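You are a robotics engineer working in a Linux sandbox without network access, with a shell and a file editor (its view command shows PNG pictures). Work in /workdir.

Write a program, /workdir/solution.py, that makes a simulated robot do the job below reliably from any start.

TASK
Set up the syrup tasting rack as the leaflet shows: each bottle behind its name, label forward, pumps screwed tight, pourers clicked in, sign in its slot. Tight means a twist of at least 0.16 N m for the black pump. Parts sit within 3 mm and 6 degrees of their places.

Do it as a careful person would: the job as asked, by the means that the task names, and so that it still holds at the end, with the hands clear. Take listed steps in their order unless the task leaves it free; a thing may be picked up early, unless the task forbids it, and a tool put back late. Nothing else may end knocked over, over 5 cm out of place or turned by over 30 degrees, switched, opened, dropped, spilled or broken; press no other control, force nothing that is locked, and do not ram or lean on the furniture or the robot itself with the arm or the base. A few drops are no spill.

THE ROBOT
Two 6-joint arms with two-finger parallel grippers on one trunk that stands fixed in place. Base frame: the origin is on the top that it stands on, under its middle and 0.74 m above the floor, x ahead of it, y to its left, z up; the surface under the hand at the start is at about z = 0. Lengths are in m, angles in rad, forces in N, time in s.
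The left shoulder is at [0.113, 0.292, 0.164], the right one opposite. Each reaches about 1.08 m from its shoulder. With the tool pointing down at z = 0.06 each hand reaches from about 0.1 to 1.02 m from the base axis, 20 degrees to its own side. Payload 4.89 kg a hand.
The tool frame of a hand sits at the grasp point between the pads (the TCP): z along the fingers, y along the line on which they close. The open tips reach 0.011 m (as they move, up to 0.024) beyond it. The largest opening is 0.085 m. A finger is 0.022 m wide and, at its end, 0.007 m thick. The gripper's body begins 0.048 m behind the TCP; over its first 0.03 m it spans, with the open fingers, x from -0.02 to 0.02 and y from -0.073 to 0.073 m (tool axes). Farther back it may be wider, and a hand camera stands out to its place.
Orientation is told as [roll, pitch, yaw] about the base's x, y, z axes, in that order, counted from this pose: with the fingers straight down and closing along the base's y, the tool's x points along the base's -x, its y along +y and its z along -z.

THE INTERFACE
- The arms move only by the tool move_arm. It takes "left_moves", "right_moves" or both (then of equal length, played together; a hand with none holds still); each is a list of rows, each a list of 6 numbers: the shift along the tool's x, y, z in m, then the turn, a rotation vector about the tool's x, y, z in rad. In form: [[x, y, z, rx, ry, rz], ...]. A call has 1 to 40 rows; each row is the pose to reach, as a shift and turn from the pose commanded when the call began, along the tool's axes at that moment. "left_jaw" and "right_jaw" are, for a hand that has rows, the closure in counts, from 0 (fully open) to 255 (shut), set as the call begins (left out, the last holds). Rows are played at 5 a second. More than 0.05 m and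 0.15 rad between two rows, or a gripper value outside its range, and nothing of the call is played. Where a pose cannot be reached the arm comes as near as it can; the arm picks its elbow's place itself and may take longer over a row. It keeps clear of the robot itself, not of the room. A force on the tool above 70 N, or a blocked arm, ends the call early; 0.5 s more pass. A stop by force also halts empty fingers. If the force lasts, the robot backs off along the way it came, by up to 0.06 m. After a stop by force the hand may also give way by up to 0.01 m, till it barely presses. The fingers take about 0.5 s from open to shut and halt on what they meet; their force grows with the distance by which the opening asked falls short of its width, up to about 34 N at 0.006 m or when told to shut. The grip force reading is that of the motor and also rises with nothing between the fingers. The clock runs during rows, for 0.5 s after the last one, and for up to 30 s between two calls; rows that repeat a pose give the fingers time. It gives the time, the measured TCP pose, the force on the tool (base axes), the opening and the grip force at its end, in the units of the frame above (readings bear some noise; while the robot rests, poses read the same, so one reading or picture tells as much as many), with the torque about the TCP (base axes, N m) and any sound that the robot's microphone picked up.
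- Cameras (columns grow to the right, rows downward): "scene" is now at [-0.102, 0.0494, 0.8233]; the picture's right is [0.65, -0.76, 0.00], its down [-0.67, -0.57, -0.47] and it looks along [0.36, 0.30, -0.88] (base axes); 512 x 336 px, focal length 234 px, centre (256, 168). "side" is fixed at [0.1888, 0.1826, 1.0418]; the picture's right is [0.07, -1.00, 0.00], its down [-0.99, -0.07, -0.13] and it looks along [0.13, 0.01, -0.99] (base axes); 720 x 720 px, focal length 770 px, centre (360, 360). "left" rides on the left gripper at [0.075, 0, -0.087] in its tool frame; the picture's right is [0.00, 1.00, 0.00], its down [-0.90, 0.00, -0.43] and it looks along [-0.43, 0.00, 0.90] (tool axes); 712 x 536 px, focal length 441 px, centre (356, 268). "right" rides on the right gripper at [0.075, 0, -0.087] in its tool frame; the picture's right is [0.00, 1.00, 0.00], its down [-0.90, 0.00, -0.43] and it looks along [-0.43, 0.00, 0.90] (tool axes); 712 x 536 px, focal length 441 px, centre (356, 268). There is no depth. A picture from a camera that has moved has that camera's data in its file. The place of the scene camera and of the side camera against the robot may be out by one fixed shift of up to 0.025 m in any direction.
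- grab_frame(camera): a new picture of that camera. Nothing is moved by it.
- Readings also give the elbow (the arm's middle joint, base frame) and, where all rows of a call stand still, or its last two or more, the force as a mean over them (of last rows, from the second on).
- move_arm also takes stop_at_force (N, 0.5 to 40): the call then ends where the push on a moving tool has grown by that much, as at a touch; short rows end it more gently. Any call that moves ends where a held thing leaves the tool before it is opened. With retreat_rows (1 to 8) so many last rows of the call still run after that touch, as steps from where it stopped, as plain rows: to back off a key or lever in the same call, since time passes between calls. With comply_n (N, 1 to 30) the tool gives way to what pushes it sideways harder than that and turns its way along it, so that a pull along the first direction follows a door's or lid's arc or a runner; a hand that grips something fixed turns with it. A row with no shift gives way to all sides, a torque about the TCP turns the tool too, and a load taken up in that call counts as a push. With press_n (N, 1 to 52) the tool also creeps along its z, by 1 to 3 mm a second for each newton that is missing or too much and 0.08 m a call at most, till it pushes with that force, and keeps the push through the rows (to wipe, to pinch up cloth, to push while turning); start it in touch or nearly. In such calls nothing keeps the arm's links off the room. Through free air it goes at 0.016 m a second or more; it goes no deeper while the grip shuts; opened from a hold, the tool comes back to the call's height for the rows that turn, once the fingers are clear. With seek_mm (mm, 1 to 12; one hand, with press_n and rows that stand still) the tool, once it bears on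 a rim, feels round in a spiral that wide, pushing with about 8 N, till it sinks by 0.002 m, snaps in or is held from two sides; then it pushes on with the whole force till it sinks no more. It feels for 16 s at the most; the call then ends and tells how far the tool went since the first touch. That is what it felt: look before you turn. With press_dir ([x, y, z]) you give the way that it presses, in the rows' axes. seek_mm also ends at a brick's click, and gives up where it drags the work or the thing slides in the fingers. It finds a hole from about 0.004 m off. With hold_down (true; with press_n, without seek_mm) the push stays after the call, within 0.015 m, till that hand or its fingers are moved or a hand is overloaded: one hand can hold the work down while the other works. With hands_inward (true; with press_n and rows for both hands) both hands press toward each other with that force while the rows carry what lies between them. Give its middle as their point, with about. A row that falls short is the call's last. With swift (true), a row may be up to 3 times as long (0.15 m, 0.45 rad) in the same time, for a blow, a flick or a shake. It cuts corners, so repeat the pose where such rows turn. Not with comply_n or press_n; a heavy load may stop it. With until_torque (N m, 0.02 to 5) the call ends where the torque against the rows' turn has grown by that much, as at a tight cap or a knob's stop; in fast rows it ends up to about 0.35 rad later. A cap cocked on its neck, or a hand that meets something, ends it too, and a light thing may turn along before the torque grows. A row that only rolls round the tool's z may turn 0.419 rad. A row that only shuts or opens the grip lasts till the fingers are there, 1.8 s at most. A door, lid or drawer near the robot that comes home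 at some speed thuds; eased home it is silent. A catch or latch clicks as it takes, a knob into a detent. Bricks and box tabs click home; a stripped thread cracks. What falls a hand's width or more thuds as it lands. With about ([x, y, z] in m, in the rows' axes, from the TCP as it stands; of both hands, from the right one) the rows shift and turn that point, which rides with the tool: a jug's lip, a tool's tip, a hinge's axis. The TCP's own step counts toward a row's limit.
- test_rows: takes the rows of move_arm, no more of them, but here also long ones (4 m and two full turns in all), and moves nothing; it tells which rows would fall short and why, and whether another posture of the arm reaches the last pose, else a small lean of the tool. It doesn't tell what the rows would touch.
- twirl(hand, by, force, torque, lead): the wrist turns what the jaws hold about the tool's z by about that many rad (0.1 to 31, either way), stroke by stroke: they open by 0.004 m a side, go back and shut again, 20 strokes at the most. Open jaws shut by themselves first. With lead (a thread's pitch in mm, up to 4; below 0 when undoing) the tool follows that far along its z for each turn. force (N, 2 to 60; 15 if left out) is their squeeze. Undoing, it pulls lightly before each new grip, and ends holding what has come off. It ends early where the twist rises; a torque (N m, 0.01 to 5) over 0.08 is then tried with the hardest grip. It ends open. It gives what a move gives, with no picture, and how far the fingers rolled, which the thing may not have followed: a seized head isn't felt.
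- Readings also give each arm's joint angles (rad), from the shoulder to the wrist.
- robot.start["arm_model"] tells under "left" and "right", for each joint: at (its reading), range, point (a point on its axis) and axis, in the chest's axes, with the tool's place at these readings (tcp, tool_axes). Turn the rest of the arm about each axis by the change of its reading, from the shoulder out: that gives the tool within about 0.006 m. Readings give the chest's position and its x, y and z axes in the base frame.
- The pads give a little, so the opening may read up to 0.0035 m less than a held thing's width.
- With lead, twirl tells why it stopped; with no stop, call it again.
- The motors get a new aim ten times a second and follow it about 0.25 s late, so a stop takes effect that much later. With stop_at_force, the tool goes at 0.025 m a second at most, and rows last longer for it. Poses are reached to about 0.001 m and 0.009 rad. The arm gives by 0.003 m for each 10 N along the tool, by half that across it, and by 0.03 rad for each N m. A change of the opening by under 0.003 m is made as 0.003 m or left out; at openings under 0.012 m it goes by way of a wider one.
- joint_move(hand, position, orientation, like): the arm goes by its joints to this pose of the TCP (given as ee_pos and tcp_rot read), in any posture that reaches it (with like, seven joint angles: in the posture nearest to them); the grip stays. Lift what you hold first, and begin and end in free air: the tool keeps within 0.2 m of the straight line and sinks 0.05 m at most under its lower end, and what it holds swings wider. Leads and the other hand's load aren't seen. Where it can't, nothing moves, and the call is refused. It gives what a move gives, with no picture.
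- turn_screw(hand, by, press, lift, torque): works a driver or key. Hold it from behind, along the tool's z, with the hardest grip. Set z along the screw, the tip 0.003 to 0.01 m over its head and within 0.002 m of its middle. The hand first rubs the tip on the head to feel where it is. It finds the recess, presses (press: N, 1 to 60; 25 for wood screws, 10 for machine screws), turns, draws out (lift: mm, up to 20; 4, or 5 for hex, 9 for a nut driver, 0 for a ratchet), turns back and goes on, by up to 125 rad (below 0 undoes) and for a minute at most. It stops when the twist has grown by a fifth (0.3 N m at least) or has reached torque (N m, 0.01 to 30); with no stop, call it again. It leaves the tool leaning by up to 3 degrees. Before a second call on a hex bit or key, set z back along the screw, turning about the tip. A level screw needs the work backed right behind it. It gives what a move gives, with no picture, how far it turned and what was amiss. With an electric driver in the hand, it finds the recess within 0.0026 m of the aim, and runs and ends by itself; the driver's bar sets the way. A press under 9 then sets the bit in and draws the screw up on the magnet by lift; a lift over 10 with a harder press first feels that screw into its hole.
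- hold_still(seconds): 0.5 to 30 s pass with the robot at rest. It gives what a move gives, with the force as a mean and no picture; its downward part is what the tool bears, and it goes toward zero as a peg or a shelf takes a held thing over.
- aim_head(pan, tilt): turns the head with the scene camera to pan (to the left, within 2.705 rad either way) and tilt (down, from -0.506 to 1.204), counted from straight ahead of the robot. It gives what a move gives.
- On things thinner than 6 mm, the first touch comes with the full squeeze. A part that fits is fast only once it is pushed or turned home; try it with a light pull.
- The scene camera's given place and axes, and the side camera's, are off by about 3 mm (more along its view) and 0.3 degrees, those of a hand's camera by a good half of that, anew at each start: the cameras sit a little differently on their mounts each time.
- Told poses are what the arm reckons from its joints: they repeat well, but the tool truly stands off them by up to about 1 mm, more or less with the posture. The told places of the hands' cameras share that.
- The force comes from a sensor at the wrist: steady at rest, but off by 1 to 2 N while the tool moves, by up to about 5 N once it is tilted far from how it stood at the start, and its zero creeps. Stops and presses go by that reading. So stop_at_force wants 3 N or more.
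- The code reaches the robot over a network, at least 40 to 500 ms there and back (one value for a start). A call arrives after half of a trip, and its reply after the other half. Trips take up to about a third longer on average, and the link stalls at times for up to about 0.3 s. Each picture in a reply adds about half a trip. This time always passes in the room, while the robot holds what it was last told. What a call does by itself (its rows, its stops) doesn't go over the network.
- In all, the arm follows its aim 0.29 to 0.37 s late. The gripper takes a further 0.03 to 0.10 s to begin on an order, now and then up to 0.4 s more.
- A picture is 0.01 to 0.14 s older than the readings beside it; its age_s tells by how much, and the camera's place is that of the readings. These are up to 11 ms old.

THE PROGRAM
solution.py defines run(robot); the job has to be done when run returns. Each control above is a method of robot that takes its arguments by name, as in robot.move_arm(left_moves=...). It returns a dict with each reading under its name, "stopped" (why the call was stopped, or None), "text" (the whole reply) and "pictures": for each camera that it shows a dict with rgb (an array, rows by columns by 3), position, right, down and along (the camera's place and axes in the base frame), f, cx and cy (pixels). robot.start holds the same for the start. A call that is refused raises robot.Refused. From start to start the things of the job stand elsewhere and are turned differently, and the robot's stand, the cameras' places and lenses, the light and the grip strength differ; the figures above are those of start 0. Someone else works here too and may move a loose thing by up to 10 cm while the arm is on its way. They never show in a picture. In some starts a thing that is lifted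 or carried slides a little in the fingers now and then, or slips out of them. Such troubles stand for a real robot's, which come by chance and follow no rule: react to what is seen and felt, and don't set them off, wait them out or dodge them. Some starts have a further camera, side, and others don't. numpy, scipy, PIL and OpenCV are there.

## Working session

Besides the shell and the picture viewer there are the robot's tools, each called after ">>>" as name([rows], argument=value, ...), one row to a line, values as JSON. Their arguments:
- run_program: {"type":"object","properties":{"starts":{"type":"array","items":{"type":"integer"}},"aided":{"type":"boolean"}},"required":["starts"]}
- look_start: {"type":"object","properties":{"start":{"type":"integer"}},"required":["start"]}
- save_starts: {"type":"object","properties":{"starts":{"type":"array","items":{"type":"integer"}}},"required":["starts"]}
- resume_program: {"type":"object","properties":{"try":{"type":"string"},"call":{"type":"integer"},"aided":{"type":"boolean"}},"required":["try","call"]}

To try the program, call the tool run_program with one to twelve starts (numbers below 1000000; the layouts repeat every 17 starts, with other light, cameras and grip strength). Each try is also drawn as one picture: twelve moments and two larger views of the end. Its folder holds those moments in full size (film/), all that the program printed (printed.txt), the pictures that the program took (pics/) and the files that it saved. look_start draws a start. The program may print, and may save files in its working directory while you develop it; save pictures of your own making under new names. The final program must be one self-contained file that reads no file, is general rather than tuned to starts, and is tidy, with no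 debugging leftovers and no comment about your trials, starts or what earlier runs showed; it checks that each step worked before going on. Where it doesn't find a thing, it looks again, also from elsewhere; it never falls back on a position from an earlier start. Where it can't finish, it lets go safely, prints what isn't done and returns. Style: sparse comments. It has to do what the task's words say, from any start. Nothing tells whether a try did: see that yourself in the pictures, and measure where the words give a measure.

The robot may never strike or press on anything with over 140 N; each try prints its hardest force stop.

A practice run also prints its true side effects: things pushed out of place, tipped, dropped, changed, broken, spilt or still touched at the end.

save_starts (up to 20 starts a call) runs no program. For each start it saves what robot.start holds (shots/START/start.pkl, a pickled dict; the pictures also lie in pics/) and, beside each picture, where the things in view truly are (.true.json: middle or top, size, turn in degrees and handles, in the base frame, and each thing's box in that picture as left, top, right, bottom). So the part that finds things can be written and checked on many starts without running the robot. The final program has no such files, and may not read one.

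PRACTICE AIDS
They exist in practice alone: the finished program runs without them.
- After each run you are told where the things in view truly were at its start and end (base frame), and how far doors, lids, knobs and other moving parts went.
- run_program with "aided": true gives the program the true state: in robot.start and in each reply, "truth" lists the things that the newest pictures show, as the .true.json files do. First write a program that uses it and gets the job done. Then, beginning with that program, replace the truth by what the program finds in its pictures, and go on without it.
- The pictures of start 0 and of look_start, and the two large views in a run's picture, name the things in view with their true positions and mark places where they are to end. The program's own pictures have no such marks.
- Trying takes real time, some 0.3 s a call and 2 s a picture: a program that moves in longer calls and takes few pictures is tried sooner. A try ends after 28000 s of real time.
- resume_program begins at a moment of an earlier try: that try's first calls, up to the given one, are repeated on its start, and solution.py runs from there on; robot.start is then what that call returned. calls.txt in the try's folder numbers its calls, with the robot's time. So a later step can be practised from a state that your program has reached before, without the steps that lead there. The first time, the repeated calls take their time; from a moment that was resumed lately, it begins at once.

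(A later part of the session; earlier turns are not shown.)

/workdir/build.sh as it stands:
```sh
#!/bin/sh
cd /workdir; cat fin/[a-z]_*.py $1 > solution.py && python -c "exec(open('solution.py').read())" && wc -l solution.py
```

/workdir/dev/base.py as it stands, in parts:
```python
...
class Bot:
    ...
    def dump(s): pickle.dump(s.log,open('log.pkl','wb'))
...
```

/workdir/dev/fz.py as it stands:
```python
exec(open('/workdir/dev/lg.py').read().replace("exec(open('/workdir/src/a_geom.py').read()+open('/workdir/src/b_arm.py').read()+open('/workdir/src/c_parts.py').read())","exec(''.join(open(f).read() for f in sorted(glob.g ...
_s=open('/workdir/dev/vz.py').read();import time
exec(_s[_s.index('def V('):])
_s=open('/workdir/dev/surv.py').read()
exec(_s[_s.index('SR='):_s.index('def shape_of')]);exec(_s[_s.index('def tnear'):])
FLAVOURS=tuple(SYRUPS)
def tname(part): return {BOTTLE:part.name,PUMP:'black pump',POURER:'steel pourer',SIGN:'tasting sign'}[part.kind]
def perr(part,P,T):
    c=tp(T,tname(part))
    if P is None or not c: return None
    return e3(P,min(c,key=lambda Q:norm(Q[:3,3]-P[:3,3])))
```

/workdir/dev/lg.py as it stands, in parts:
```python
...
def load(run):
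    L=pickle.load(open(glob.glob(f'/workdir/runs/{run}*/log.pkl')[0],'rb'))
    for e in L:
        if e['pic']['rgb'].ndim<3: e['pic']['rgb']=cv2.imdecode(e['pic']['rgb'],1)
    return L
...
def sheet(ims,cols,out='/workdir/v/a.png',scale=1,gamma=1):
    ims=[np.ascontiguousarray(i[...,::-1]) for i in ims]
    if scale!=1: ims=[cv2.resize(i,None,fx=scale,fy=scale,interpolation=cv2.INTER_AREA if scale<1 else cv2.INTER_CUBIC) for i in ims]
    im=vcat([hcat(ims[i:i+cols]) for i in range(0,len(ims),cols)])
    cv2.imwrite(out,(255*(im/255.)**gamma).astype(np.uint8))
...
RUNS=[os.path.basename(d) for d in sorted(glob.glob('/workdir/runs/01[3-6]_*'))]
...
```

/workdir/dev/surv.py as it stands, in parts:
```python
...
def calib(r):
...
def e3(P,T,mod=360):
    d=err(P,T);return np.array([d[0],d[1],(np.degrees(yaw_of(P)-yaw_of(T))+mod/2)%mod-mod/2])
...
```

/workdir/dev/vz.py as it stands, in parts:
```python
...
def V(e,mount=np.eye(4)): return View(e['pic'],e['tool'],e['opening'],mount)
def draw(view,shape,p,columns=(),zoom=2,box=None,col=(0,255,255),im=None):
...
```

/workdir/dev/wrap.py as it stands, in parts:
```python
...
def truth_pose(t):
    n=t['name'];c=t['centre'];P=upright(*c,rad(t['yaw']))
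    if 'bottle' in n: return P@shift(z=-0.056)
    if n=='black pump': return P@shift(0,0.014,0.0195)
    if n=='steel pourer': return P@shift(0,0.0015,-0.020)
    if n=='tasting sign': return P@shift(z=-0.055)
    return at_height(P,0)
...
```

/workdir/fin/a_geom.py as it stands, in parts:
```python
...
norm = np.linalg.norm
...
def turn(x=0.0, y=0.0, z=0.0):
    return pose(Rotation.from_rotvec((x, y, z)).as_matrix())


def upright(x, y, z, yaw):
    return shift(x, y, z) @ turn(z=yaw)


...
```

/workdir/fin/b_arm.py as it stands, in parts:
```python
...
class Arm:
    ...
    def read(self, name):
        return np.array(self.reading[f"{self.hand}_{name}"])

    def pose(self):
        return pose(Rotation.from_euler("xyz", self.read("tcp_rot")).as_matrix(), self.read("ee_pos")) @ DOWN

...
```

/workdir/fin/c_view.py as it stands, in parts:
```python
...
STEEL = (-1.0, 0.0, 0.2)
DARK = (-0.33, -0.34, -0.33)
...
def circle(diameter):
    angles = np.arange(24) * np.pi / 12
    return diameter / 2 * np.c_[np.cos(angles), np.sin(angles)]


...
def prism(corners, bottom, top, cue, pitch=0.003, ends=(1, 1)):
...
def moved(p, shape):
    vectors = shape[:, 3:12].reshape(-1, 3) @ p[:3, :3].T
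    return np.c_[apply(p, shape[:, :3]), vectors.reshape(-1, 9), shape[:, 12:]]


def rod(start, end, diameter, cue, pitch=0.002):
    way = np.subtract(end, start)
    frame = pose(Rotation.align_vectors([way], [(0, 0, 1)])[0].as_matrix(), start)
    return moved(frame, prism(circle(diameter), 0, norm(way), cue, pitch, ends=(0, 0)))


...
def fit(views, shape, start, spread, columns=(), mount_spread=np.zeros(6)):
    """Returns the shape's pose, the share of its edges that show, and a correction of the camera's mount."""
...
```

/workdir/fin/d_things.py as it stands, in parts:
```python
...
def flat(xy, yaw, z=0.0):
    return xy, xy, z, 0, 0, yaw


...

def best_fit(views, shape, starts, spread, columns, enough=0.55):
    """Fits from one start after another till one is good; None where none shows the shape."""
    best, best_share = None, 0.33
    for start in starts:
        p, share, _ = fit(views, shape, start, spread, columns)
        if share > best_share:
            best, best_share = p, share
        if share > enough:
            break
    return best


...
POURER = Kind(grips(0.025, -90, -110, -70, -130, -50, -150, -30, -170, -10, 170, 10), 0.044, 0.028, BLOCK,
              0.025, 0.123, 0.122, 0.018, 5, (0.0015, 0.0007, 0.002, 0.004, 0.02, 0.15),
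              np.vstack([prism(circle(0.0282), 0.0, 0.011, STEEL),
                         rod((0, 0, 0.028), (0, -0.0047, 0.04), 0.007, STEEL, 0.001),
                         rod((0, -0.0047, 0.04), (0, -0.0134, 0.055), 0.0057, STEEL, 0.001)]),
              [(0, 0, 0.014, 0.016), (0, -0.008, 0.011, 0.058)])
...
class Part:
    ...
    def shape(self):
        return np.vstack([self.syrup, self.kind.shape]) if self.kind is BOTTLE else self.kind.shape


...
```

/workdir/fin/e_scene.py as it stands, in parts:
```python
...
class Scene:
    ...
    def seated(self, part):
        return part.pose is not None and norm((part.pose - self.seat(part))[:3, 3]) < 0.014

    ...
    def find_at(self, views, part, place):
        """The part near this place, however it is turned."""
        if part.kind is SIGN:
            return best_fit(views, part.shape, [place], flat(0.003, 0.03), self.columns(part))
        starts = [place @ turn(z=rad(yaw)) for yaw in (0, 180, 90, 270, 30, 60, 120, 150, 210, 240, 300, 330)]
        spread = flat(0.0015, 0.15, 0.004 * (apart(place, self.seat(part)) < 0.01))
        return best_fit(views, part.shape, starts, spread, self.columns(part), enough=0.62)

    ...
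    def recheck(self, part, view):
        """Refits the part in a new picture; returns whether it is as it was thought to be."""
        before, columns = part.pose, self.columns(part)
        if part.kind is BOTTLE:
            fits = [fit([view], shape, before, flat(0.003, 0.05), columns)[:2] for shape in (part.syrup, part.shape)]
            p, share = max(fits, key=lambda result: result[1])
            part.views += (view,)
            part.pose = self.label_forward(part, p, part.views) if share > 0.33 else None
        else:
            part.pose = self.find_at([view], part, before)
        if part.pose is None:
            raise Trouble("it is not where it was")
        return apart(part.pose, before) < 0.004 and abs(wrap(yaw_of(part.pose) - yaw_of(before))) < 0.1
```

```bash
cd /workdir && cat > dev/pourer_set.py <<'E'
exec(open('dev/fz.py').read())
S=[]
for r in RUNS:
    L=pickle.load(open(f'runs/{r}/log.pkl','rb'))
    L=[e for e in L if e.get('part')=='steel pourer' and e['cam']=='right' and e['tag'] in('hover','around','placed','loose','over')]
    if not L: continue
    try: m=calib(r)[1] if os.path.exists(f'cache/{r}.pkl') else np.eye(4)
    except Exception: m=np.eye(4)
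    for e in L:
        c=[t for t in e['truth'] if 'pourer' == t['name'][-6:]]
        if not c: continue
        t=min(c,key=lambda t:norm(np.array(t['centre'])-e['tool'][:3,3]))
        if t['tilt']>1.5: continue
        S.append(dict(run=r,tag=e['tag'],pic=e['pic'],tool=e['tool'],opening=e['opening'],mount=m,T=truth_pose(t)))
for d in sorted(glob.glob('runs/02[2-9]_*/log.pkl')):
    for e in pickle.load(open(d,'rb')):
        if e['part'] and 'pourer' in e['part'] and e['tag']!='survey':
            c=[t for t in e['truth'] if 'pourer' == t['name'][-6:]]
            if not c: continue
            t=min(c,key=lambda t:norm(np.array(t['centre'])-e['tool'][:3,3]))
            tag={'take':'hover' if e['tool'][2,3]>.15 else 'around','insert':'over','inspect':'placed'}[e['tag']]
            S.append(dict(run=d.split('/')[1],tag=tag,pic=e['pic'],tool=e['tool'],opening=e['opening'],mount=e['mount'],T=truth_pose(t)))
pickle.dump(S,open('cache/pourers.pkl','wb'));print(len(S))
E
python dev/pourer_set.py
cat > /tmp/b.py <<'E'
exec(open('dev/fz.py').read())
S=pickle.load(open('cache/pourers.pkl','rb'))
ims=[]
for e in S:
    if e['tag']=='hover':
        e['pic']['rgb']=cv2.imdecode(e['pic']['rgb'],1);v=V(e,e['mount'])
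        ims.append(draw(v,POURER.shape[:1],e['T'],zoom=2,box=(45,55,.03)))
sheet(ims[::2][:27],9)
E
python /tmp/b.py
```

```text
184
```

View /workdir/v/a.png

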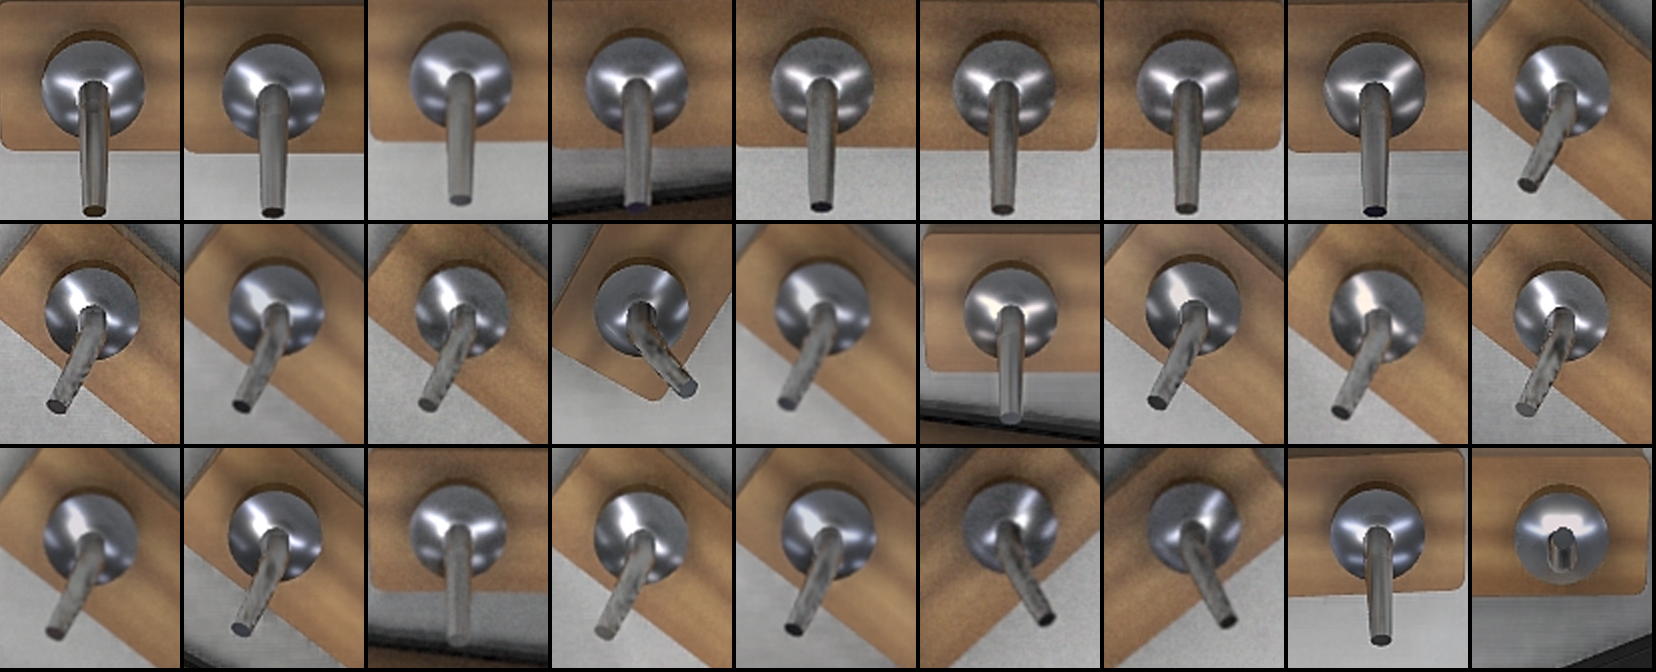

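```bash
cd /workdir && cat > /tmp/b.py <<'E'
exec(open('dev/fz.py').read())
S=pickle.load(open('cache/pourers.pkl','rb'))
for e in S:
    e['pic']['rgb']=cv2.imdecode(e['pic']['rgb'],1)
def rod2(start,end,d,cue,pitch,ends):
    way=np.subtract(end,start)
    frame=pose(Rotation.align_vectors([way],[(0,0,1)])[0].as_matrix(),start)
    return moved(frame,prism(circle(d),0,norm(way),cue,pitch,ends=ends))
def mk(cue,tip,tipd=.005):
    a=[prism(circle(0.0282),0.0,0.011,STEEL),rod((0,0,0.028),(0,-0.0047,0.04),0.007,cue,0.001),rod((0,-0.0047,0.04),(0,-0.0134,0.055),0.0057,cue,0.001)]
    if tip: a.append(rod2((0,-0.0134,0.055),(0,-0.014,0.056),tipd,cue,0.0003,(0,1)))
    return np.vstack(a)
rng=np.random.default_rng(1)
for name,shape in dict(old=POURER.shape,tip=mk(STEEL,1),dark=mk(DARK,1),mix=mk((-.7,-.2,0),1)).items():
    R={}
    for e in S:
        v=V(e,e['mount']);T=e['T']
        st=T@upright(*rng.normal(size=2)*.0007,0,rng.normal()*.08)
        p,q,_=fit([v],shape,st,flat(.0015,.15,.002*(e['tag'] in('placed','loose','over'))))
        alt=max(fit([v],shape,T@turn(z=a),flat(.0015,.15))[1] for a in (np.pi,np.pi/2,-np.pi/2))
        R.setdefault(e['tag'],[]).append([*e3(p,T),q,q-alt])
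    print(name)
    for k,r in R.items():
        r=np.array(r);print('  ',k,len(r),'yaw rms %.1f max %.1f'%(r[:,2].std(),abs(r[:,2]).max()),'share min %.2f mean %.2f'%(r[:,3].min(),r[:,3].mean()),'margin min %.2f mean %.2f'%(r[:,4].min(),r[:,4].mean()),(r[:,4]<0).sum())
E
time python /tmp/b.py
```

```text
old
   hover 59 yaw rms 2.3 max 13.2 share min 0.36 mean 0.61 margin min -0.16 mean 0.10 9
   around 50 yaw rms 1.4 max 4.1 share min 0.60 mean 0.68 margin min -0.10 mean 0.05 22
   over 45 yaw rms 1.0 max 2.8 share min 0.61 mean 0.76 margin min -0.05 mean 0.15 11
   placed 21 yaw rms 0.9 max 3.2 share min 0.54 mean 0.70 margin min 0.13 mean 0.34 0
   loose 9 yaw rms 0.5 max 1.3 share min 0.70 mean 0.75 margin min 0.13 mean 0.31 0
tip
   hover 59 yaw rms 1.6 max 8.9 share min 0.31 mean 0.68 margin min -0.31 mean 0.10 9
   around 50 yaw rms 1.4 max 4.1 share min 0.57 mean 0.70 margin min -0.07 mean 0.16 10
   over 45 yaw rms 1.0 max 2.8 share min 0.61 mean 0.76 margin min -0.08 mean 0.18 4
   placed 21 yaw rms 0.7 max 2.6 share min 0.58 mean 0.75 margin min 0.17 mean 0.41 0
   loose 9 yaw rms 0.5 max 1.1 share min 0.68 mean 0.78 margin min 0.22 mean 0.43 0
dark
   hover 59 yaw rms 1.8 max 7.9 share min 0.34 mean 0.69 margin min -0.33 mean 0.06 16
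   around 50 yaw rms 1.6 max 4.4 share min 0.54 mean 0.69 margin min -0.07 mean 0.15 13
   over 45 yaw rms 1.0 max 2.9 share min 0.63 mean 0.77 margin min -0.08 mean 0.18 4
   placed 21 yaw rms 0.8 max 2.7 share min 0.60 mean 0.78 margin min 0.18 mean 0.37 0
   loose 9 yaw rms 0.5 max 0.9 share min 0.72 mean 0.80 margin min 0.25 mean 0.40 0
mix
   hover 59 yaw rms 1.6 max 9.1 share min 0.32 mean 0.69 margin min -0.32 mean 0.09 10
   around 50 yaw rms 1.5 max 4.2 share min 0.56 mean 0.70 margin min -0.07 mean 0.16 12
   over 45 yaw rms 1.0 max 2.7 share min 0.62 mean 0.77 margin min -0.06 mean 0.18 2
   placed 21 yaw rms 0.8 max 2.7 share min 0.59 mean 0.77 margin min 0.19 mean 0.38 0
   loose 9 yaw rms 0.5 max 1.0 share min 0.70 mean 0.79 margin min 0.23 mean 0.42 0
real	0m59.774s
user	1m57.318s
sys	0m0.311s
```

```bash
cd /workdir && python - <<'E'
import re
def sub(f,a,b):
    s=open(f).read();assert s.count(a)==1,(f,a,s.count(a));open(f,'w').write(s.replace(a,b))
sub('fin/c_view.py','''def rod(start, end, diameter, cue, pitch=0.002):''','''def rod(start, end, diameter, cue, pitch=0.002, ends=(0, 0)):''')
sub('fin/c_view.py','cue, pitch, ends=(0, 0)))','cue, pitch, ends))')
sub('fin/d_things.py','''0.0057, STEEL, 0.001)]),''','''0.0057, STEEL, 0.001),
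                         rod((0, -0.0134, 0.055), (0, -0.014, 0.056), 0.005, STEEL, ends=(0, 1))]),''')
sub('fin/e_scene.py','''        else:
            part.pose = self.find_at([view], part, before)''','''        elif part.kind is POURER and not self.seated(part):
            part.pose = best_fit([view], part.shape, [before], flat(0.002, 0.05), columns, least=0.25)
        else:
            part.pose = self.find_at([view], part, before)''')
sub('fin/d_things.py','''columns, enough=0.55):''','''columns, enough=0.55, least=0.33):''')
sub('fin/d_things.py','''None, 0.33
''','''None, least
''')
E
cat > dev/sub.py <<'E'
def sub(f,a,b):
    f='/workdir/'+f;s=open(f).read();assert s.count(a)==1,(f,a,s.count(a));open(f,'w').write(s.replace(a,b))
E
./build.sh dev/wrap.py
```

```text
1130 solution.py
```

>>> run_program(starts=[113,114,115,116,117,118,119,120], aided=true)

```text
start 113: the program ran to its end; ended at 1475 s after 811 calls; force stops 0; side effects: none; picture: runs/023_start113/film.png
truly, at the start (base frame, m): tasting rack middle [0.2, 0.231, 0.02], turned -139.0 degrees; rose sample bottle middle [0.426, 0.267, 0.056], turned -120.0 degrees; mint sample bottle middle [0.467, 0.165, 0.056], turned 177.0 degrees; mango sample bottle middle [0.367, 0.205, 0.056], turned -143.0 degrees; blueberry sample bottle middle [0.449, 0.442, 0.056], turned -112.0 degrees; caramel sample bottle middle [0.507, 0.237, 0.056], turned -125.0 degrees; tasting sign middle [0.161, 0.001, 0.061], turned -135.0 degrees; black pump middle [0.326, 0.007, 0.084], turned 42.0 degrees; black pump middle [0.275, -0.038, 0.084], turned 42.0 degrees; black pump middle [0.225, -0.083, 0.084], turned 42.0 degrees; steel pourer middle [0.289, 0.155, 0.045], turned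 -137.0 degrees; steel pourer middle [0.24, 0.11, 0.045], turned -137.0 degrees; leaflet middle [0.572, 0.016, 0.133], turned -139.0 degrees; pump stand middle [0.266, -0.027, 0.052], turned -48.0 degrees; pourer block middle [0.266, 0.132, 0.013], turned -137.0 degrees; sign rest middle [0.161, 0.001, 0.013], turned -135.0 degrees
truly, at the end (base frame, m): tasting rack middle [0.2, 0.231, 0.02], turned -140.0 degrees; rose sample bottle middle [0.337, 0.348, 0.066], turned -140.0 degrees; mint sample bottle middle [0.282, 0.302, 0.066], turned -139.0 degrees; mango sample bottle middle [0.228, 0.254, 0.066], turned -140.0 degrees; blueberry sample bottle middle [0.173, 0.208, 0.066], turned -139.0 degrees; caramel sample bottle middle [0.118, 0.162, 0.066], turned -139.0 degrees; tasting sign middle [0.061, 0.113, 0.065], turned -140.0 degrees; black pump middle [0.219, 0.265, 0.086], turned -139.0 degrees; black pump middle [0.415, -0.21, 0.061], turned 47.0 degrees; black pump middle [0.328, 0.359, 0.086], turned -140.0 degrees; steel pourer middle [0.289, 0.155, 0.045], turned -137.0 degrees; steel pourer middle [0.281, 0.303, 0.142], turned -139.0 degrees; pourer block middle [0.266, 0.132, 0.013], turned -137.0 degrees; pump stand middle [0.266, -0.027, 0.052], turned -48.0 degrees; leaflet middle [0.572, 0.016, 0.133], turned -139.0 degrees; sign rest middle [0.161, 0.001, 0.013], turned -135.0 degrees
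mango pump: it is not seen in the fingers
caramel pump: it is not where it was
caramel pump: it is not where it was
caramel pump: the fingers did not close on it
caramel pump: it is not where it was
caramel pump: it is not where it was
caramel pump: it is not where it was
blueberry pourer: stopped in row 17 (right hand): the held thing left the tool; the commanded pose is now the measured one
blueberry pourer: it is not where it was
blueberry pourer: stopped in row 6 (right hand): the held thing left the tool; the commanded pose is now the measured one
blueberry pourer: the fingers did not close on it
blueberry pourer: it is not where it was
blueberry pourer: stopped in row 12 (right hand): the held thing left the tool; the commanded pose is now the measured one
sign: stopped in row 4 (right hand): the held thing left the tool; the commanded pose is now the measured one
Not done: caramel pump, blueberry pourer
t 1474.5 calls 811 pics 139 failed lowers 1

start 114: the program ran to its end; ended at 365 s after 180 calls; force stops 0; side effects: none; picture: runs/023_start114/film.png
truly, at the start (base frame, m): tasting rack middle [0.208, 0.196, 0.02], turned -134.0 degrees; rose sample bottle middle [0.435, 0.274, 0.056], turned 13.0 degrees; mint sample bottle middle [0.489, 0.159, 0.056], turned -123.0 degrees; mango sample bottle middle [0.377, 0.18, 0.056], turned -118.0 degrees; blueberry sample bottle middle [0.409, 0.375, 0.056], turned 118.0 degrees; caramel sample bottle middle [0.53, 0.381, 0.056], turned 88.0 degrees; tasting sign middle [0.191, -0.014, 0.061], turned -142.0 degrees; black pump middle [0.408, 0.065, 0.084], turned 45.0 degrees; black pump middle [0.359, 0.017, 0.084], turned 45.0 degrees; black pump middle [0.311, -0.031, 0.084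], turned 45.0 degrees; steel pourer middle [0.321, 0.116, 0.045], turned -143.0 degrees; steel pourer middle [0.268, 0.076, 0.045], turned -143.0 degrees; pump stand middle [0.349, 0.027, 0.052], turned -45.0 degrees; leaflet middle [0.588, -0.017, 0.133], turned -124.0 degrees; pourer block middle [0.295, 0.095, 0.013], turned -143.0 degrees; sign rest middle [0.191, -0.014, 0.013], turned -142.0 degrees
truly, at the end (base frame, m): tasting rack middle [0.208, 0.196, 0.02], turned -134.0 degrees; rose sample bottle middle [0.332, 0.326, 0.066], turned -134.0 degrees; mint sample bottle middle [0.283, 0.273, 0.066], turned -134.0 degrees; mango sample bottle middle [0.234, 0.221, 0.066], turned -134.0 degrees; blueberry sample bottle middle [0.442, 0.484, 0.033], turned 161.0 degrees; caramel sample bottle middle [0.53, 0.381, 0.056], turned 88.0 degrees; tasting sign middle [0.191, -0.014, 0.061], turned -142.0 degrees; black pump middle [0.408, 0.065, 0.084], turned 45.0 degrees; black pump middle [0.359, 0.017, 0.084], turned 45.0 degrees; black pump middle [0.311, -0.031, 0.084], turned 45.0 degrees; steel pourer middle [0.321, 0.116, 0.045], turned -143.0 degrees; steel pourer middle [0.268, 0.076, 0.045], turned -143.0 degrees; pump stand middle [0.349, 0.027, 0.052], turned -45.0 degrees; pourer block middle [0.295, 0.095, 0.013], turned -143.0 degrees; sign rest middle [0.191, -0.014, 0.013], turned -142.0 degrees; leaflet middle [0.588, -0.017, 0.133], turned -124.0 degrees
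blueberry: stopped in row 4 (right hand): the held thing left the tool; the commanded pose is now the measured one
blueberry: it is not to be seen
Traceback (most recent call last):
  File "solution.py", line 1028, in do
    raise Trouble("it is not to be seen")
<run_path>.Trouble: it is not to be seen

During handling of the above exception, another exception occurred:

Traceback (most recent call last):
  File "solution.py", line 1126, in run
    try: _run(Spy(robot))
         ~~~~^^^^^^^^^^^^
  File "solution.py", line 1053, in run
    job.work()
    ~~~~~~~~^^
  File "solution.py", line 1046, in work
    self.do(part)
    ~~~~~~~^^^^^^
  File "solution.py", line 1108, in do
    def do(s,part): CUR[0]=part.name;ev('==',part.name,'call',s.robot.n);_do(s,part)
                                                                         ~~~^^^^^^^^
  File "solution.py", line 1038, in do
    self.let_go()
    ~~~~~~~~~~~^^
  File "solution.py", line 1018, in let_go
    arm.jaws(max(float(arm.read("opening")), part.kind.opening if part else 0.03))
    ~~~~~~~~^^^^^^^^^^^^^^^^^^^^^^^^^^^^^^^^^^^^^^^^^^^^^^^^^^^^^^^^^^^^^^^^^^^^^^
  File "solution.py", line 169, in jaws
    self.play([self.aim] * 3, opening)
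    ~~~~~~~~~^^^^^^^^^^^^^^^^^^^^^^^^^
  File "solution.py", line 154, in play
    self.take_reading(self.robot.move_arm(**order, **options))
                      ~~~~~~~~~~~~~~~~~~~^^^^^^^^^^^^^^^^^^^^
  File "solution.py", line 1079, in f
    s.n+=1;o=v(**kw)
             ~^^^^^^
Refused: -1 is not a number from 0 to 255
t 364.4 calls 180 pics 40 failed lowers 0

start 115: the program ran to its end; ended at 400 s after 221 calls; force stops 0; side effects: none; picture: runs/023_start115/film.png
truly, at the start (base frame, m): tasting rack middle [0.234, 0.283, 0.02], turned -130.0 degrees; rose sample bottle middle [0.408, 0.288, 0.056], turned -130.0 degrees; mint sample bottle middle [0.448, 0.124, 0.056], turned -138.0 degrees; mango sample bottle middle [0.372, 0.215, 0.056], turned -129.0 degrees; blueberry sample bottle middle [0.516, 0.377, 0.056], turned -121.0 degrees; caramel sample bottle middle [0.543, 0.229, 0.056], turned 6.0 degrees; tasting sign middle [0.16, 0.008, 0.061], turned -117.0 degrees; black pump middle [0.377, 0.058, 0.084], turned 55.0 degrees; black pump middle [0.338, 0.002, 0.084], turned 55.0 degrees; black pump middle [0.299, -0.054, 0.084], turned 55.0 degrees; steel pourer middle [0.272, 0.149, 0.045], turned -151.0 degrees; steel pourer middle [0.215, 0.116, 0.045], turned -151.0 degrees; pump stand middle [0.327, 0.01, 0.052], turned -35.0 degrees; pourer block middle [0.244, 0.131, 0.013], turned -151.0 degrees; sign rest middle [0.16, 0.008, 0.013], turned -117.0 degrees; leaflet middle [0.72, 0.087, 0.133], turned -137.0 degrees
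truly, at the end (base frame, m): tasting rack middle [0.234, 0.283, 0.02], turned -130.0 degrees; rose sample bottle middle [0.35, 0.42, 0.066], turned -130.0 degrees; mint sample bottle middle [0.303, 0.366, 0.066], turned -130.0 degrees; mango sample bottle middle [0.256, 0.31, 0.066], turned -130.0 degrees; blueberry sample bottle middle [0.456, 0.019, 0.025], turned 145.0 degrees; caramel sample bottle middle [0.164, 0.201, 0.066], turned -130.0 degrees; tasting sign middle [0.16, 0.008, 0.061], turned -117.0 degrees; black pump middle [0.376, 0.058, 0.084], turned 55.0 degrees; black pump middle [0.338, 0.002, 0.084], turned 55.0 degrees; black pump middle [0.299, -0.054, 0.084], turned 56.0 degrees; steel pourer middle [0.272, 0.149, 0.045], turned -151.0 degrees; steel pourer middle [0.215, 0.116, 0.045], turned -151.0 degrees; pourer block middle [0.244, 0.131, 0.013], turned -151.0 degrees; pump stand middle [0.326, 0.01, 0.052], turned -35.0 degrees; sign rest middle [0.16, 0.008, 0.013], turned -117.0 degrees
blueberry: stopped in row 4 (right hand): the held thing left the tool; the commanded pose is now the measured one
blueberry: it is not to be seen
Traceback (most recent call last):
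  File "solution.py", line 1028, in do
    raise Trouble("it is not to be seen")
<run_path>.Trouble: it is not to be seen

During handling of the above exception, another exception occurred:

Traceback (most recent call last):
  File "solution.py", line 1126, in run
    try: _run(Spy(robot))
         ~~~~^^^^^^^^^^^^
  File "solution.py", line 1053, in run
    job.work()
    ~~~~~~~~^^
  File "solution.py", line 1046, in work
    self.do(part)
    ~~~~~~~^^^^^^
  File "solution.py", line 1108, in do
    def do(s,part): CUR[0]=part.name;ev('==',part.name,'call',s.robot.n);_do(s,part)
                                                                         ~~~^^^^^^^^
  File "solution.py", line 1038, in do
    self.let_go()
    ~~~~~~~~~~~^^
  File "solution.py", line 1018, in let_go
    arm.jaws(max(float(arm.read("opening")), part.kind.opening if part else 0.03))
    ~~~~~~~~^^^^^^^^^^^^^^^^^^^^^^^^^^^^^^^^^^^^^^^^^^^^^^^^^^^^^^^^^^^^^^^^^^^^^^
  File "solution.py", line 169, in jaws
    self.play([self.aim] * 3, opening)
    ~~~~~~~~~^^^^^^^^^^^^^^^^^^^^^^^^^
  File "solution.py", line 154, in play
    self.take_reading(self.robot.move_arm(**order, **options))
                      ~~~~~~~~~~~~~~~~~~~^^^^^^^^^^^^^^^^^^^^
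  File "solution.py", line 1079, in f
    s.n+=1;o=v(**kw)
             ~^^^^^^
Refused: -1 is not a number from 0 to 255
t 399.7 calls 221 pics 46 failed lowers 0

start 116: the program ran to its end; ended at 967 s after 488 calls; force stops 0; side effects: none; picture: runs/023_start116/film.png
truly, at the start (base frame, m): tasting rack middle [0.215, 0.267, 0.02], turned -144.0 degrees; rose sample bottle middle [0.411, 0.262, 0.056], turned -120.0 degrees; mint sample bottle middle [0.409, 0.128, 0.056], turned -157.0 degrees; mango sample bottle middle [0.36, 0.21, 0.056], turned -137.0 degrees; blueberry sample bottle middle [0.53, 0.319, 0.056], turned -137.0 degrees; caramel sample bottle middle [0.536, 0.171, 0.056], turned -108.0 degrees; tasting sign middle [0.18, 0.061, 0.061], turned -132.0 degrees; black pump middle [0.369, 0.023, 0.084], turned 59.0 degrees; black pump middle [0.334, -0.035, 0.084], turned 59.0 degrees; black pump middle [0.298, -0.093, 0.084], turned 59.0 degrees; steel pourer middle [0.302, 0.166, 0.045], turned -143.0 degrees; steel pourer middle [0.25, 0.127, 0.045], turned -143.0 degrees; leaflet middle [0.684, 0.097, 0.133], turned -134.0 degrees; pump stand middle [0.321, -0.027, 0.052], turned -31.0 degrees; pourer block middle [0.277, 0.145, 0.013], turned -143.0 degrees; sign rest middle [0.18, 0.061, 0.013], turned -132.0 degrees
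truly, at the end (base frame, m): tasting rack middle [0.216, 0.267, 0.02], turned -144.0 degrees; rose sample bottle middle [0.362, 0.372, 0.066], turned -145.0 degrees; mint sample bottle middle [0.303, 0.331, 0.066], turned -144.0 degrees; mango sample bottle middle [0.245, 0.288, 0.066], turned -145.0 degrees; blueberry sample bottle middle [0.186, 0.246, 0.066], turned -145.0 degrees; caramel sample bottle middle [0.128, 0.204, 0.066], turned -145.0 degrees; tasting sign middle [0.067, 0.161, 0.065], turned -144.0 degrees; black pump middle [0.119, 0.215, 0.086], turned -145.0 degrees; black pump middle [0.236, 0.299, 0.086], turned -144.0 degrees; black pump middle [0.354, 0.384, 0.086], turned -145.0 degrees; steel pourer middle [0.186, 0.248, 0.142], turned -145.0 degrees; steel pourer middle [0.302, 0.332, 0.142], turned -144.0 degrees; pourer block middle [0.277, 0.145, 0.013], turned -143.0 degrees; pump stand middle [0.321, -0.027, 0.052], turned -31.0 degrees; sign rest middle [0.18, 0.061, 0.013], turned -132.0 degrees; leaflet middle [0.684, 0.097, 0.133], turned -134.0 degrees
The rack is set up.
t 966.8 calls 488 pics 53 failed lowers 0

start 117: the program ran to its end; ended at 883 s after 486 calls; force stops 0; side effects: none; picture: runs/023_start117/film.png
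truly, at the start (base frame, m): tasting rack middle [0.201, 0.232, 0.02], turned -144.0 degrees; rose sample bottle middle [0.421, 0.265, 0.056], turned -148.0 degrees; mint sample bottle middle [0.408, 0.124, 0.056], turned -158.0 degrees; mango sample bottle middle [0.358, 0.212, 0.056], turned -148.0 degrees; blueberry sample bottle middle [0.492, 0.325, 0.056], turned -152.0 degrees; caramel sample bottle middle [0.545, 0.249, 0.056], turned -168.0 degrees; tasting sign middle [0.242, -0.026, 0.061], turned -157.0 degrees; black pump middle [0.479, 0.054, 0.084], turned 44.0 degrees; black pump middle [0.43, 0.007, 0.084], turned 44.0 degrees; black pump middle [0.381, -0.04, 0.084], turned 44.0 degrees; steel pourer middle [0.285, 0.155, 0.045], turned -131.0 degrees; steel pourer middle [0.241, 0.106, 0.045], turned -131.0 degrees; pump stand middle [0.42, 0.017, 0.052], turned -46.0 degrees; leaflet middle [0.663, 0.009, 0.133], turned -136.0 degrees; pourer block middle [0.264, 0.13, 0.013], turned -131.0 degrees; sign rest middle [0.242, -0.026, 0.013], turned -157.0 degrees
truly, at the end (base frame, m): tasting rack middle [0.201, 0.232, 0.02], turned -144.0 degrees; rose sample bottle middle [0.347, 0.338, 0.066], turned -144.0 degrees; mint sample bottle middle [0.288, 0.296, 0.066], turned -144.0 degrees; mango sample bottle middle [0.23, 0.253, 0.066], turned -145.0 degrees; blueberry sample bottle middle [0.173, 0.211, 0.066], turned -144.0 degrees; caramel sample bottle middle [0.114, 0.168, 0.066], turned -144.0 degrees; tasting sign middle [0.054, 0.124, 0.065], turned -144.0 degrees; black pump middle [0.105, 0.179, 0.086], turned -144.0 degrees; black pump middle [0.222, 0.265, 0.086], turned -144.0 degrees; black pump middle [0.339, 0.35, 0.086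], turned -144.0 degrees; steel pourer middle [0.172, 0.212, 0.142], turned -144.0 degrees; steel pourer middle [0.287, 0.297, 0.142], turned -142.0 degrees; pourer block middle [0.264, 0.13, 0.013], turned -131.0 degrees; pump stand middle [0.42, 0.017, 0.052], turned -46.0 degrees; sign rest middle [0.242, -0.025, 0.013], turned -156.0 degrees; leaflet middle [0.663, 0.009, 0.133], turned -136.0 degrees
The rack is set up.
t 882.6 calls 486 pics 53 failed lowers 0

start 118: the program ran to its end; ended at 980 s after 507 calls; force stops 0; side effects: none; picture: runs/023_start118/film.png
truly, at the start (base frame, m): tasting rack middle [0.19, 0.221, 0.02], turned -124.0 degrees; rose sample bottle middle [0.438, 0.268, 0.056], turned -149.0 degrees; mint sample bottle middle [0.49, 0.142, 0.056], turned -152.0 degrees; mango sample bottle middle [0.379, 0.223, 0.056], turned -46.0 degrees; blueberry sample bottle middle [0.492, 0.384, 0.056], turned -109.0 degrees; caramel sample bottle middle [0.557, 0.208, 0.056], turned -132.0 degrees; tasting sign middle [0.162, -0.016, 0.061], turned -148.0 degrees; black pump middle [0.399, 0.017, 0.084], turned 44.0 degrees; black pump middle [0.35, -0.03, 0.084], turned 44.0 degrees; black pump middle [0.301, -0.078, 0.084], turned 44.0 degrees; steel pourer middle [0.295, 0.141, 0.045], turned -133.0 degrees; steel pourer middle [0.25, 0.093, 0.045], turned -133.0 degrees; leaflet middle [0.62, -0.031, 0.133], turned -135.0 degrees; pump stand middle [0.34, -0.02, 0.052], turned -46.0 degrees
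truly, at the end (base frame, m): tasting rack middle [0.19, 0.221, 0.02], turned -124.0 degrees; rose sample bottle middle [0.289, 0.37, 0.066], turned -124.0 degrees; mint sample bottle middle [0.25, 0.311, 0.066], turned -123.0 degrees; mango sample bottle middle [0.21, 0.25, 0.066], turned -125.0 degrees; blueberry sample bottle middle [0.169, 0.191, 0.066], turned -124.0 degrees; caramel sample bottle middle [0.13, 0.13, 0.066], turned -124.0 degrees; tasting sign middle [0.089, 0.069, 0.065], turned -124.0 degrees; black pump middle [0.118, 0.138, 0.086], turned -124.0 degrees; black pump middle [0.198, 0.259, 0.086], turned -125.0 degrees; black pump middle [0.277, 0.378, 0.086], turned -123.0 degrees; steel pourer middle [0.168, 0.192, 0.142], turned -123.0 degrees; steel pourer middle [0.248, 0.311, 0.142], turned -123.0 degrees; pourer block middle [0.274, 0.116, 0.013], turned -133.0 degrees; pump stand middle [0.34, -0.02, 0.052], turned -46.0 degrees; sign rest middle [0.162, -0.017, 0.013], turned -148.0 degrees; leaflet middle [0.62, -0.031, 0.133], turned -135.0 degrees
The rack is set up.
t 979.4 calls 507 pics 55 failed lowers 0

start 119: the program ran to its end; ended at 1429 s after 798 calls; force stops 0; side effects: none; picture: runs/023_start119/film.png
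truly, at the start (base frame, m): tasting rack middle [0.226, 0.233, 0.02], turned -101.0 degrees; rose sample bottle middle [0.357, 0.316, 0.056], turned -80.0 degrees; mint sample bottle middle [0.477, 0.304, 0.056], turned -97.0 degrees; mango sample bottle middle [0.358, 0.238, 0.056], turned -81.0 degrees; blueberry sample bottle middle [0.365, 0.443, 0.056], turned -67.0 degrees; caramel sample bottle middle [0.454, 0.414, 0.056], turned -100.0 degrees; tasting sign middle [0.275, -0.076, 0.061], turned -108.0 degrees; black pump middle [0.518, 0.203, 0.084], turned 77.0 degrees; black pump middle [0.503, 0.137, 0.084], turned 77.0 degrees; black pump middle [0.488, 0.07, 0.084], turned 77.0 degrees; steel pourer middle [0.358, 0.151, 0.045], turned -73.0 degrees; steel pourer middle [0.377, 0.087, 0.045], turned -73.0 degrees; pump stand middle [0.489, 0.14, 0.052], turned -13.0 degrees; pourer block middle [0.369, 0.119, 0.013], turned -73.0 degrees; sign rest middle [0.275, -0.076, 0.013], turned -108.0 degrees; leaflet middle [0.698, 0.268, 0.133], turned -88.0 degrees
truly, at the end (base frame, m): tasting rack middle [0.227, 0.233, 0.02], turned -101.0 degrees; rose sample bottle middle [0.26, 0.41, 0.066], turned -101.0 degrees; mint sample bottle middle [0.247, 0.34, 0.066], turned -100.0 degrees; mango sample bottle middle [0.234, 0.268, 0.066], turned -101.0 degrees; blueberry sample bottle middle [0.22, 0.198, 0.066], turned -101.0 degrees; caramel sample bottle middle [0.207, 0.127, 0.066], turned -101.0 degrees; tasting sign middle [0.193, 0.054, 0.065], turned -101.0 degrees; black pump middle [0.193, 0.13, 0.086], turned -101.0 degrees; black pump middle [0.22, 0.271, 0.086], turned -101.0 degrees; black pump middle [0.246, 0.412, 0.086], turned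 -100.0 degrees; steel pourer middle [0.358, 0.151, 0.045], turned -73.0 degrees; steel pourer middle [0.218, 0.199, 0.142], turned -100.0 degrees; pourer block middle [0.369, 0.12, 0.013], turned -73.0 degrees; pump stand middle [0.489, 0.14, 0.052], turned -13.0 degrees; sign rest middle [0.274, -0.075, 0.013], turned -108.0 degrees; leaflet middle [0.698, 0.268, 0.133], turned -88.0 degrees
blueberry: there is no room to set it nearer
mint pourer: it is not where it was
mint pourer: stopped in row 1 (right hand): the held thing left the tool; the commanded pose is now the measured one
mint pourer: it is not where it was
mint pourer: it is not where it was
mint pourer: stopped in row 9 (right hand): the held thing left the tool; the commanded pose is now the measured one
mint pourer: it is not where it was
blueberry pourer: the fingers did not close on it
Not done: mint pourer
t 1428.5 calls 798 pics 110 failed lowers 4

start 120: the program ran to its end; ended at 945 s after 487 calls; force stops 0; side effects: none; picture: runs/023_start120/film.png
truly, at the start (base frame, m): tasting rack middle [0.211, 0.255, 0.02], turned -135.0 degrees; rose sample bottle middle [0.409, 0.263, 0.056], turned -91.0 degrees; mint sample bottle middle [0.442, 0.114, 0.056], turned -51.0 degrees; mango sample bottle middle [0.338, 0.209, 0.056], turned -126.0 degrees; blueberry sample bottle middle [0.456, 0.36, 0.056], turned -112.0 degrees; caramel sample bottle middle [0.497, 0.229, 0.056], turned -161.0 degrees; tasting sign middle [0.141, -0.005, 0.061], turned -144.0 degrees; black pump middle [0.309, -0.007, 0.084], turned 43.0 degrees; black pump middle [0.258, -0.053, 0.084], turned 43.0 degrees; black pump middle [0.208, -0.099, 0.084], turned 43.0 degrees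; steel pourer middle [0.282, 0.137, 0.045], turned -143.0 degrees; steel pourer middle [0.23, 0.098, 0.045], turned -143.0 degrees; pump stand middle [0.249, -0.042, 0.052], turned -47.0 degrees; pourer block middle [0.257, 0.116, 0.013], turned -143.0 degrees; leaflet middle [0.652, 0.078, 0.133], turned -143.0 degrees; sign rest middle [0.141, -0.005, 0.013], turned -144.0 degrees
truly, at the end (base frame, m): tasting rack middle [0.211, 0.255, 0.02], turned -135.0 degrees; rose sample bottle middle [0.338, 0.383, 0.066], turned -136.0 degrees; mint sample bottle middle [0.288, 0.332, 0.066], turned -135.0 degrees; mango sample bottle middle [0.236, 0.28, 0.066], turned -135.0 degrees; blueberry sample bottle middle [0.185, 0.23, 0.066], turned -135.0 degrees; caramel sample bottle middle [0.135, 0.178, 0.066], turned -135.0 degrees; tasting sign middle [0.083, 0.126, 0.065], turned -135.0 degrees; black pump middle [0.125, 0.188, 0.086], turned -135.0 degrees; black pump middle [0.226, 0.29, 0.086], turned -135.0 degrees; black pump middle [0.328, 0.393, 0.086], turned -135.0 degrees; steel pourer middle [0.184, 0.231, 0.142], turned -133.0 degrees; steel pourer middle [0.287, 0.333, 0.142], turned -135.0 degrees; pourer block middle [0.257, 0.116, 0.013], turned -143.0 degrees; pump stand middle [0.249, -0.042, 0.052], turned -47.0 degrees; leaflet middle [0.652, 0.078, 0.133], turned -143.0 degrees; sign rest middle [0.141, -0.004, 0.013], turned -144.0 degrees
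The rack is set up.
t 944.8 calls 487 pics 53 failed lowers 0
```

```bash
cd /workdir; cat > dev/evs.sh <<'E'
#!/bin/sh
# evs.sh run from_regex lines
grep -v "^ *[0-9.]* rack" /workdir/runs/$1*/events.txt | sed -e 's/move_arm stopped in row/row/; s/(right hand): //; s/the force on the tool changed by as mu[ch]*/force/; s/; the commanded[^[]*/ /; s/\[\] //' | sed -n "/$2/,\$p" | head -${3:-40} | cut -c1-170
E
chmod +x dev/evs.sh; dev/evs.sh 023_start114 '== blueberry' 14; echo; dev/evs.sh 023_start115 '== blueberry' 14; echo; dev/evs.sh 023_start113 '== mango pump' 110
```

```text
 181.1 == blueberry call 96
 195.9 recheck True [-0.3 -0.5 -0.   0.4  0. ] pic 18
 202.4 recheck True [-0.5 -0.2  0.   0.1  0. ] pic 19
 208.1    call 109 row 4 the held thing left the tool; the comma [409.1 374.7 287.8] [0.4, 0.2, -0.8]
 254.7 update False 4 mount [-0.1 -0.2 -4.1 -0.2 -0.3  0.1] ['blueberry'] pic 25
 305.1 update False 4 mount [-0.1 -0.2 -4.1 -0.2 -0.3  0.1] ['blueberry'] pic 32
 354.8 update False 4 mount [-0.1 -0.2 -4.1 -0.2 -0.3  0.1] ['blueberry'] pic 39

 206.1 == blueberry call 121
 213.7 recheck True [ 0.2  0.5 -0.  -0.4  0. ] pic 22
 219.8 recheck True [ 0.   0.6 -0.  -0.4  0. ] pic 23
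 232.2    call 137 row 8 force [447.9 121.4 117.9] [0.4, -0.7, -1.6]
 235.0 lower True [-0.8  1.5  0.3  0.3  0.1 -0. ]
 245.6 recheck True [ 0.7 -0.5 -0.  -0.1  0. ] pic 24
 251.7 recheck True [ 0.6  0.3 -0.  -0.   0. ] pic 25
 256.9    call 151 row 4 the held thing left the tool; the comma ['heard: thud'] [447.8 122.8 289. ] [0.0, -0.8, -0.2]
 295.9 update False 4 mount [-2.5  0.1  0.3  0.  -0.1  0.3] ['blueberry'] pic 31
 344.7 update False 4 mount [-2.5  0.1  0.3  0.  -0.1  0.3] ['blueberry'] pic 38
 391.1 update False 4 mount [-2.5  0.1  0.3  0.  -0.1  0.3] ['blueberry'] pic 45

 456.5 == mango pump call 257
 467.9 recheck True [-0.  -0.1 -0.5 -0.3  0. ] pic 34
 473.4 recheck True [ 0.  -0.6 -0.5 -0.9  0. ] pic 35
 490.2 hold [ 0.1 -0.1 -8.8  0.1  0.4  2.4] [-0.1 -3.   0.7 -2.9  6. ] pic 36
 491.8    call 277 row 3 force [228.8 254.8 217.9] [-0.2, 0.0, 1.0]
 493.3 lower False [-1.   0.1 86.5 -0.1 -0.   0. ]
 496.7 check_hold raised it is not seen in the fingers
 508.1    call 287 row 7 force [266.2 -27.8 198.8] [0.5, 0.1, 1.8]
 510.4    call 288 move_arm  ['heard: thud'] [266.2 -27.8 198.8] [-0.2, -0.2, 0.2]
 546.8 update True 4 mount [-0.7 -0.1 -0.6 -0.2 -0.   0.1] pic 43
 559.6 recheck True [ 0.1  0.1 -0.5 -0.5  0. ] pic 44
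 565.2 recheck True [ 0.1 -0.2 -0.5 -0.9  0. ] pic 45
 582.6 hold [-0.2 -0.4  0.9 -0.   1.1  0.2] [-0.5  0.1 -1.  -0.8  0. ] pic 46
 584.1    call 327 row 18 force [228.3 254.2 140.7] [-0.2, 1.1, 1.0]
 589.1 lower True [-0.9 -0.1 -0.4 -0.   0.1  0.1]
 596.9 recheck True [-0.4  0.8  0.7  0.   0. ] pic 47
 596.9 inspect [-0.7  0.6  1.   0.4]
 703.6    call 374 row 9 the torque grew by the amount asked; th [228.8 253.7 131.5] [-1.6, -0.2, 0.8]
 719.7 screwed
 724.6 recheck True [ 0.   1.5  1.8 -0.3  0. ] pic 48
 724.6 inspect [-0.4  1.3 -6.9  0.1]
 724.6 == caramel pump call 391
 730.6 recheck raised it is not where it was
 730.6 inspect raised it is not where it was
 769.7 update True 4 mount [-0.7 -0.1 -0.6 -0.2 -0.   0.1] pic 55
 778.4 recheck raised it is not where it was
 778.4 inspect raised it is not where it was
 817.3 update True 4 mount [-0.7 -0.1 -0.6 -0.2 -0.   0.1] pic 62
 826.1 recheck False [146.1   4.6  -7.3  91.9   0. ] pic 63
 826.1 inspect [  1.8   5.8 -16.   92.3]
 877.0 update True 4 mount [-0.7 -0.1 -0.6 -0.2 -0.   0.1] pic 69
 885.9 recheck raised it is not where it was
 885.9 inspect raised it is not where it was
 925.4 update True 4 mount [-0.7 -0.1 -0.6 -0.2 -0.   0.1] pic 76
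 934.2 recheck raised it is not where it was
 934.2 inspect raised it is not where it was
 973.5 update True 4 mount [-0.7 -0.1 -0.6 -0.2 -0.   0.1] pic 83
 981.9 recheck raised it is not where it was
 981.9 inspect raised it is not where it was
 986.6 == mint pourer call 538
 990.8 recheck True [-1.   0.3  0.  -0.5  0. ] pic 85
 999.4 recheck True [-0.8 -0.2  0.  -2.5  0. ] pic 86
1010.5 hold [ 0.6 -0.4 -0.5  0.  -0.1 -1.5] [-0.9  0.5  0.1 -0.9  0. ] pic 87
1012.0    call 555 row 6 force [282.6 301.9 148.3] [0.2, -0.5, 1.2]
1014.1 lower True [-0.9 -0.   0.8  0.1  0.2 -0.2]
1018.4    call 560 move_arm  ['heard: snap'] [282.2 302.  146.5] [-1.7, -3.7, 17.8]
1028.0 recheck True [-0.7  1.   0.5 -0.8  0. ] pic 88
1028.0 inspect [-0.8 -0.3 -0.5 -0.4]
1028.0 == blueberry pourer call 567
1034.2 recheck False [ 143.9    3.1   -7.7 -165.3    0. ] pic 89
1034.2 inspect [  -0.6    3.1   -8.7 -164.8]
1045.5    call 578 row 17 the held thing left the tool; the comm [175.7 204.9 145.7] [0.2, -0.2, 0.3]
1087.1 update False 4 mount [-0.7 -0.1 -0.6 -0.2 -0.   0.1] ['caramel pump'] pic 95
1102.2 recheck True [ 58.9  -1.7   0.  120.4   0. ] pic 96
1110.8 recheck raised it is not where it was
1150.8 update True 4 mount [-0.7 -0.1 -0.6 -0.2 -0.   0.1] pic 103
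1158.3 recheck False [ 147.8    4.9   -5.  -154.4    0. ] pic 104
1158.3 inspect [   3.7    4.6   -6.  -153.9]
1169.2    call 642 row 6 the held thing left the tool; the comma [173.  200.7 148.2] [0.4, -0.3, 0.9]
1207.3 update True 4 mount [-0.7 -0.1 -0.6 -0.2 -0.   0.1] pic 110
1214.8 recheck False [140.8   5.8  -2.  158.    0. ] pic 111
1214.8 inspect [ -3.4   5.4  -3.  158.6]
1264.6 update True 4 mount [-0.7 -0.1 -0.6 -0.2 -0.   0.1] pic 117
1272.0 recheck False [ 142.2    3.2  -18.4 -147.1    0. ] pic 118
1272.0 inspect [  -1.9    2.9  -19.4 -146.5]
1287.3    call 706 row 3 force [176.4 206.6 133.6] [-0.3, 0.3, -0.3]
1296.8 recheck raised it is not where it was
1296.8 inspect raised it is not where it was
1335.7 update True 4 mount [-0.7 -0.1 -0.6 -0.2 -0.   0.1] pic 125
1343.3 recheck False [142.2   4.2  -5.5 160.    0. ] pic 126
1343.3 inspect [ -2.3   4.2  -6.5 160.5]
1355.5    call 746 row 12 the held thing left the tool; the comm [177.4 205.2 147.4] [0.5, -0.7, -0.1]
1363.0 == sign call 749
1373.7 recheck True [-0.3  0.2  0.   0.4  0. ] pic 127
1379.7 recheck True [-0.1 -0.   0.   0.5  0. ] pic 128
1383.1    call 760 row 4 the held thing left the tool; the comma [161.4   0.8 151.9] [-0.4, -0.3, -0.2]
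1427.3 update False 4 mount [-0.7 -0.1 -0.6 -0.2 -0.   0.1] ['caramel pump'] pic 134
1440.3 recheck True [-0.4  0.   0.   0.7  0. ] pic 135
1446.5 recheck True [-0.5 -0.3  0.   0.7  0. ] pic 136
1458.0 hold [-1.3 -0.3  0.5 -0.   0.7 -0.1] [-0.2 -0.3 -0.7 -0.5  0. ] pic 137
1459.5    call 802 row 8 force [ 62.  112.9 116. ] [-0.4, -1.0, 1.5]
1462.2 lower True [ 0.1 -0.2 -0.4 -0.1  0.2 -0. ]
1470.2 recheck True [-0.5 -0.6 -0.4  1.9  0. ] pic 138
1470.2 inspect [-0.7 -0.8 -0.4  1.4]
```

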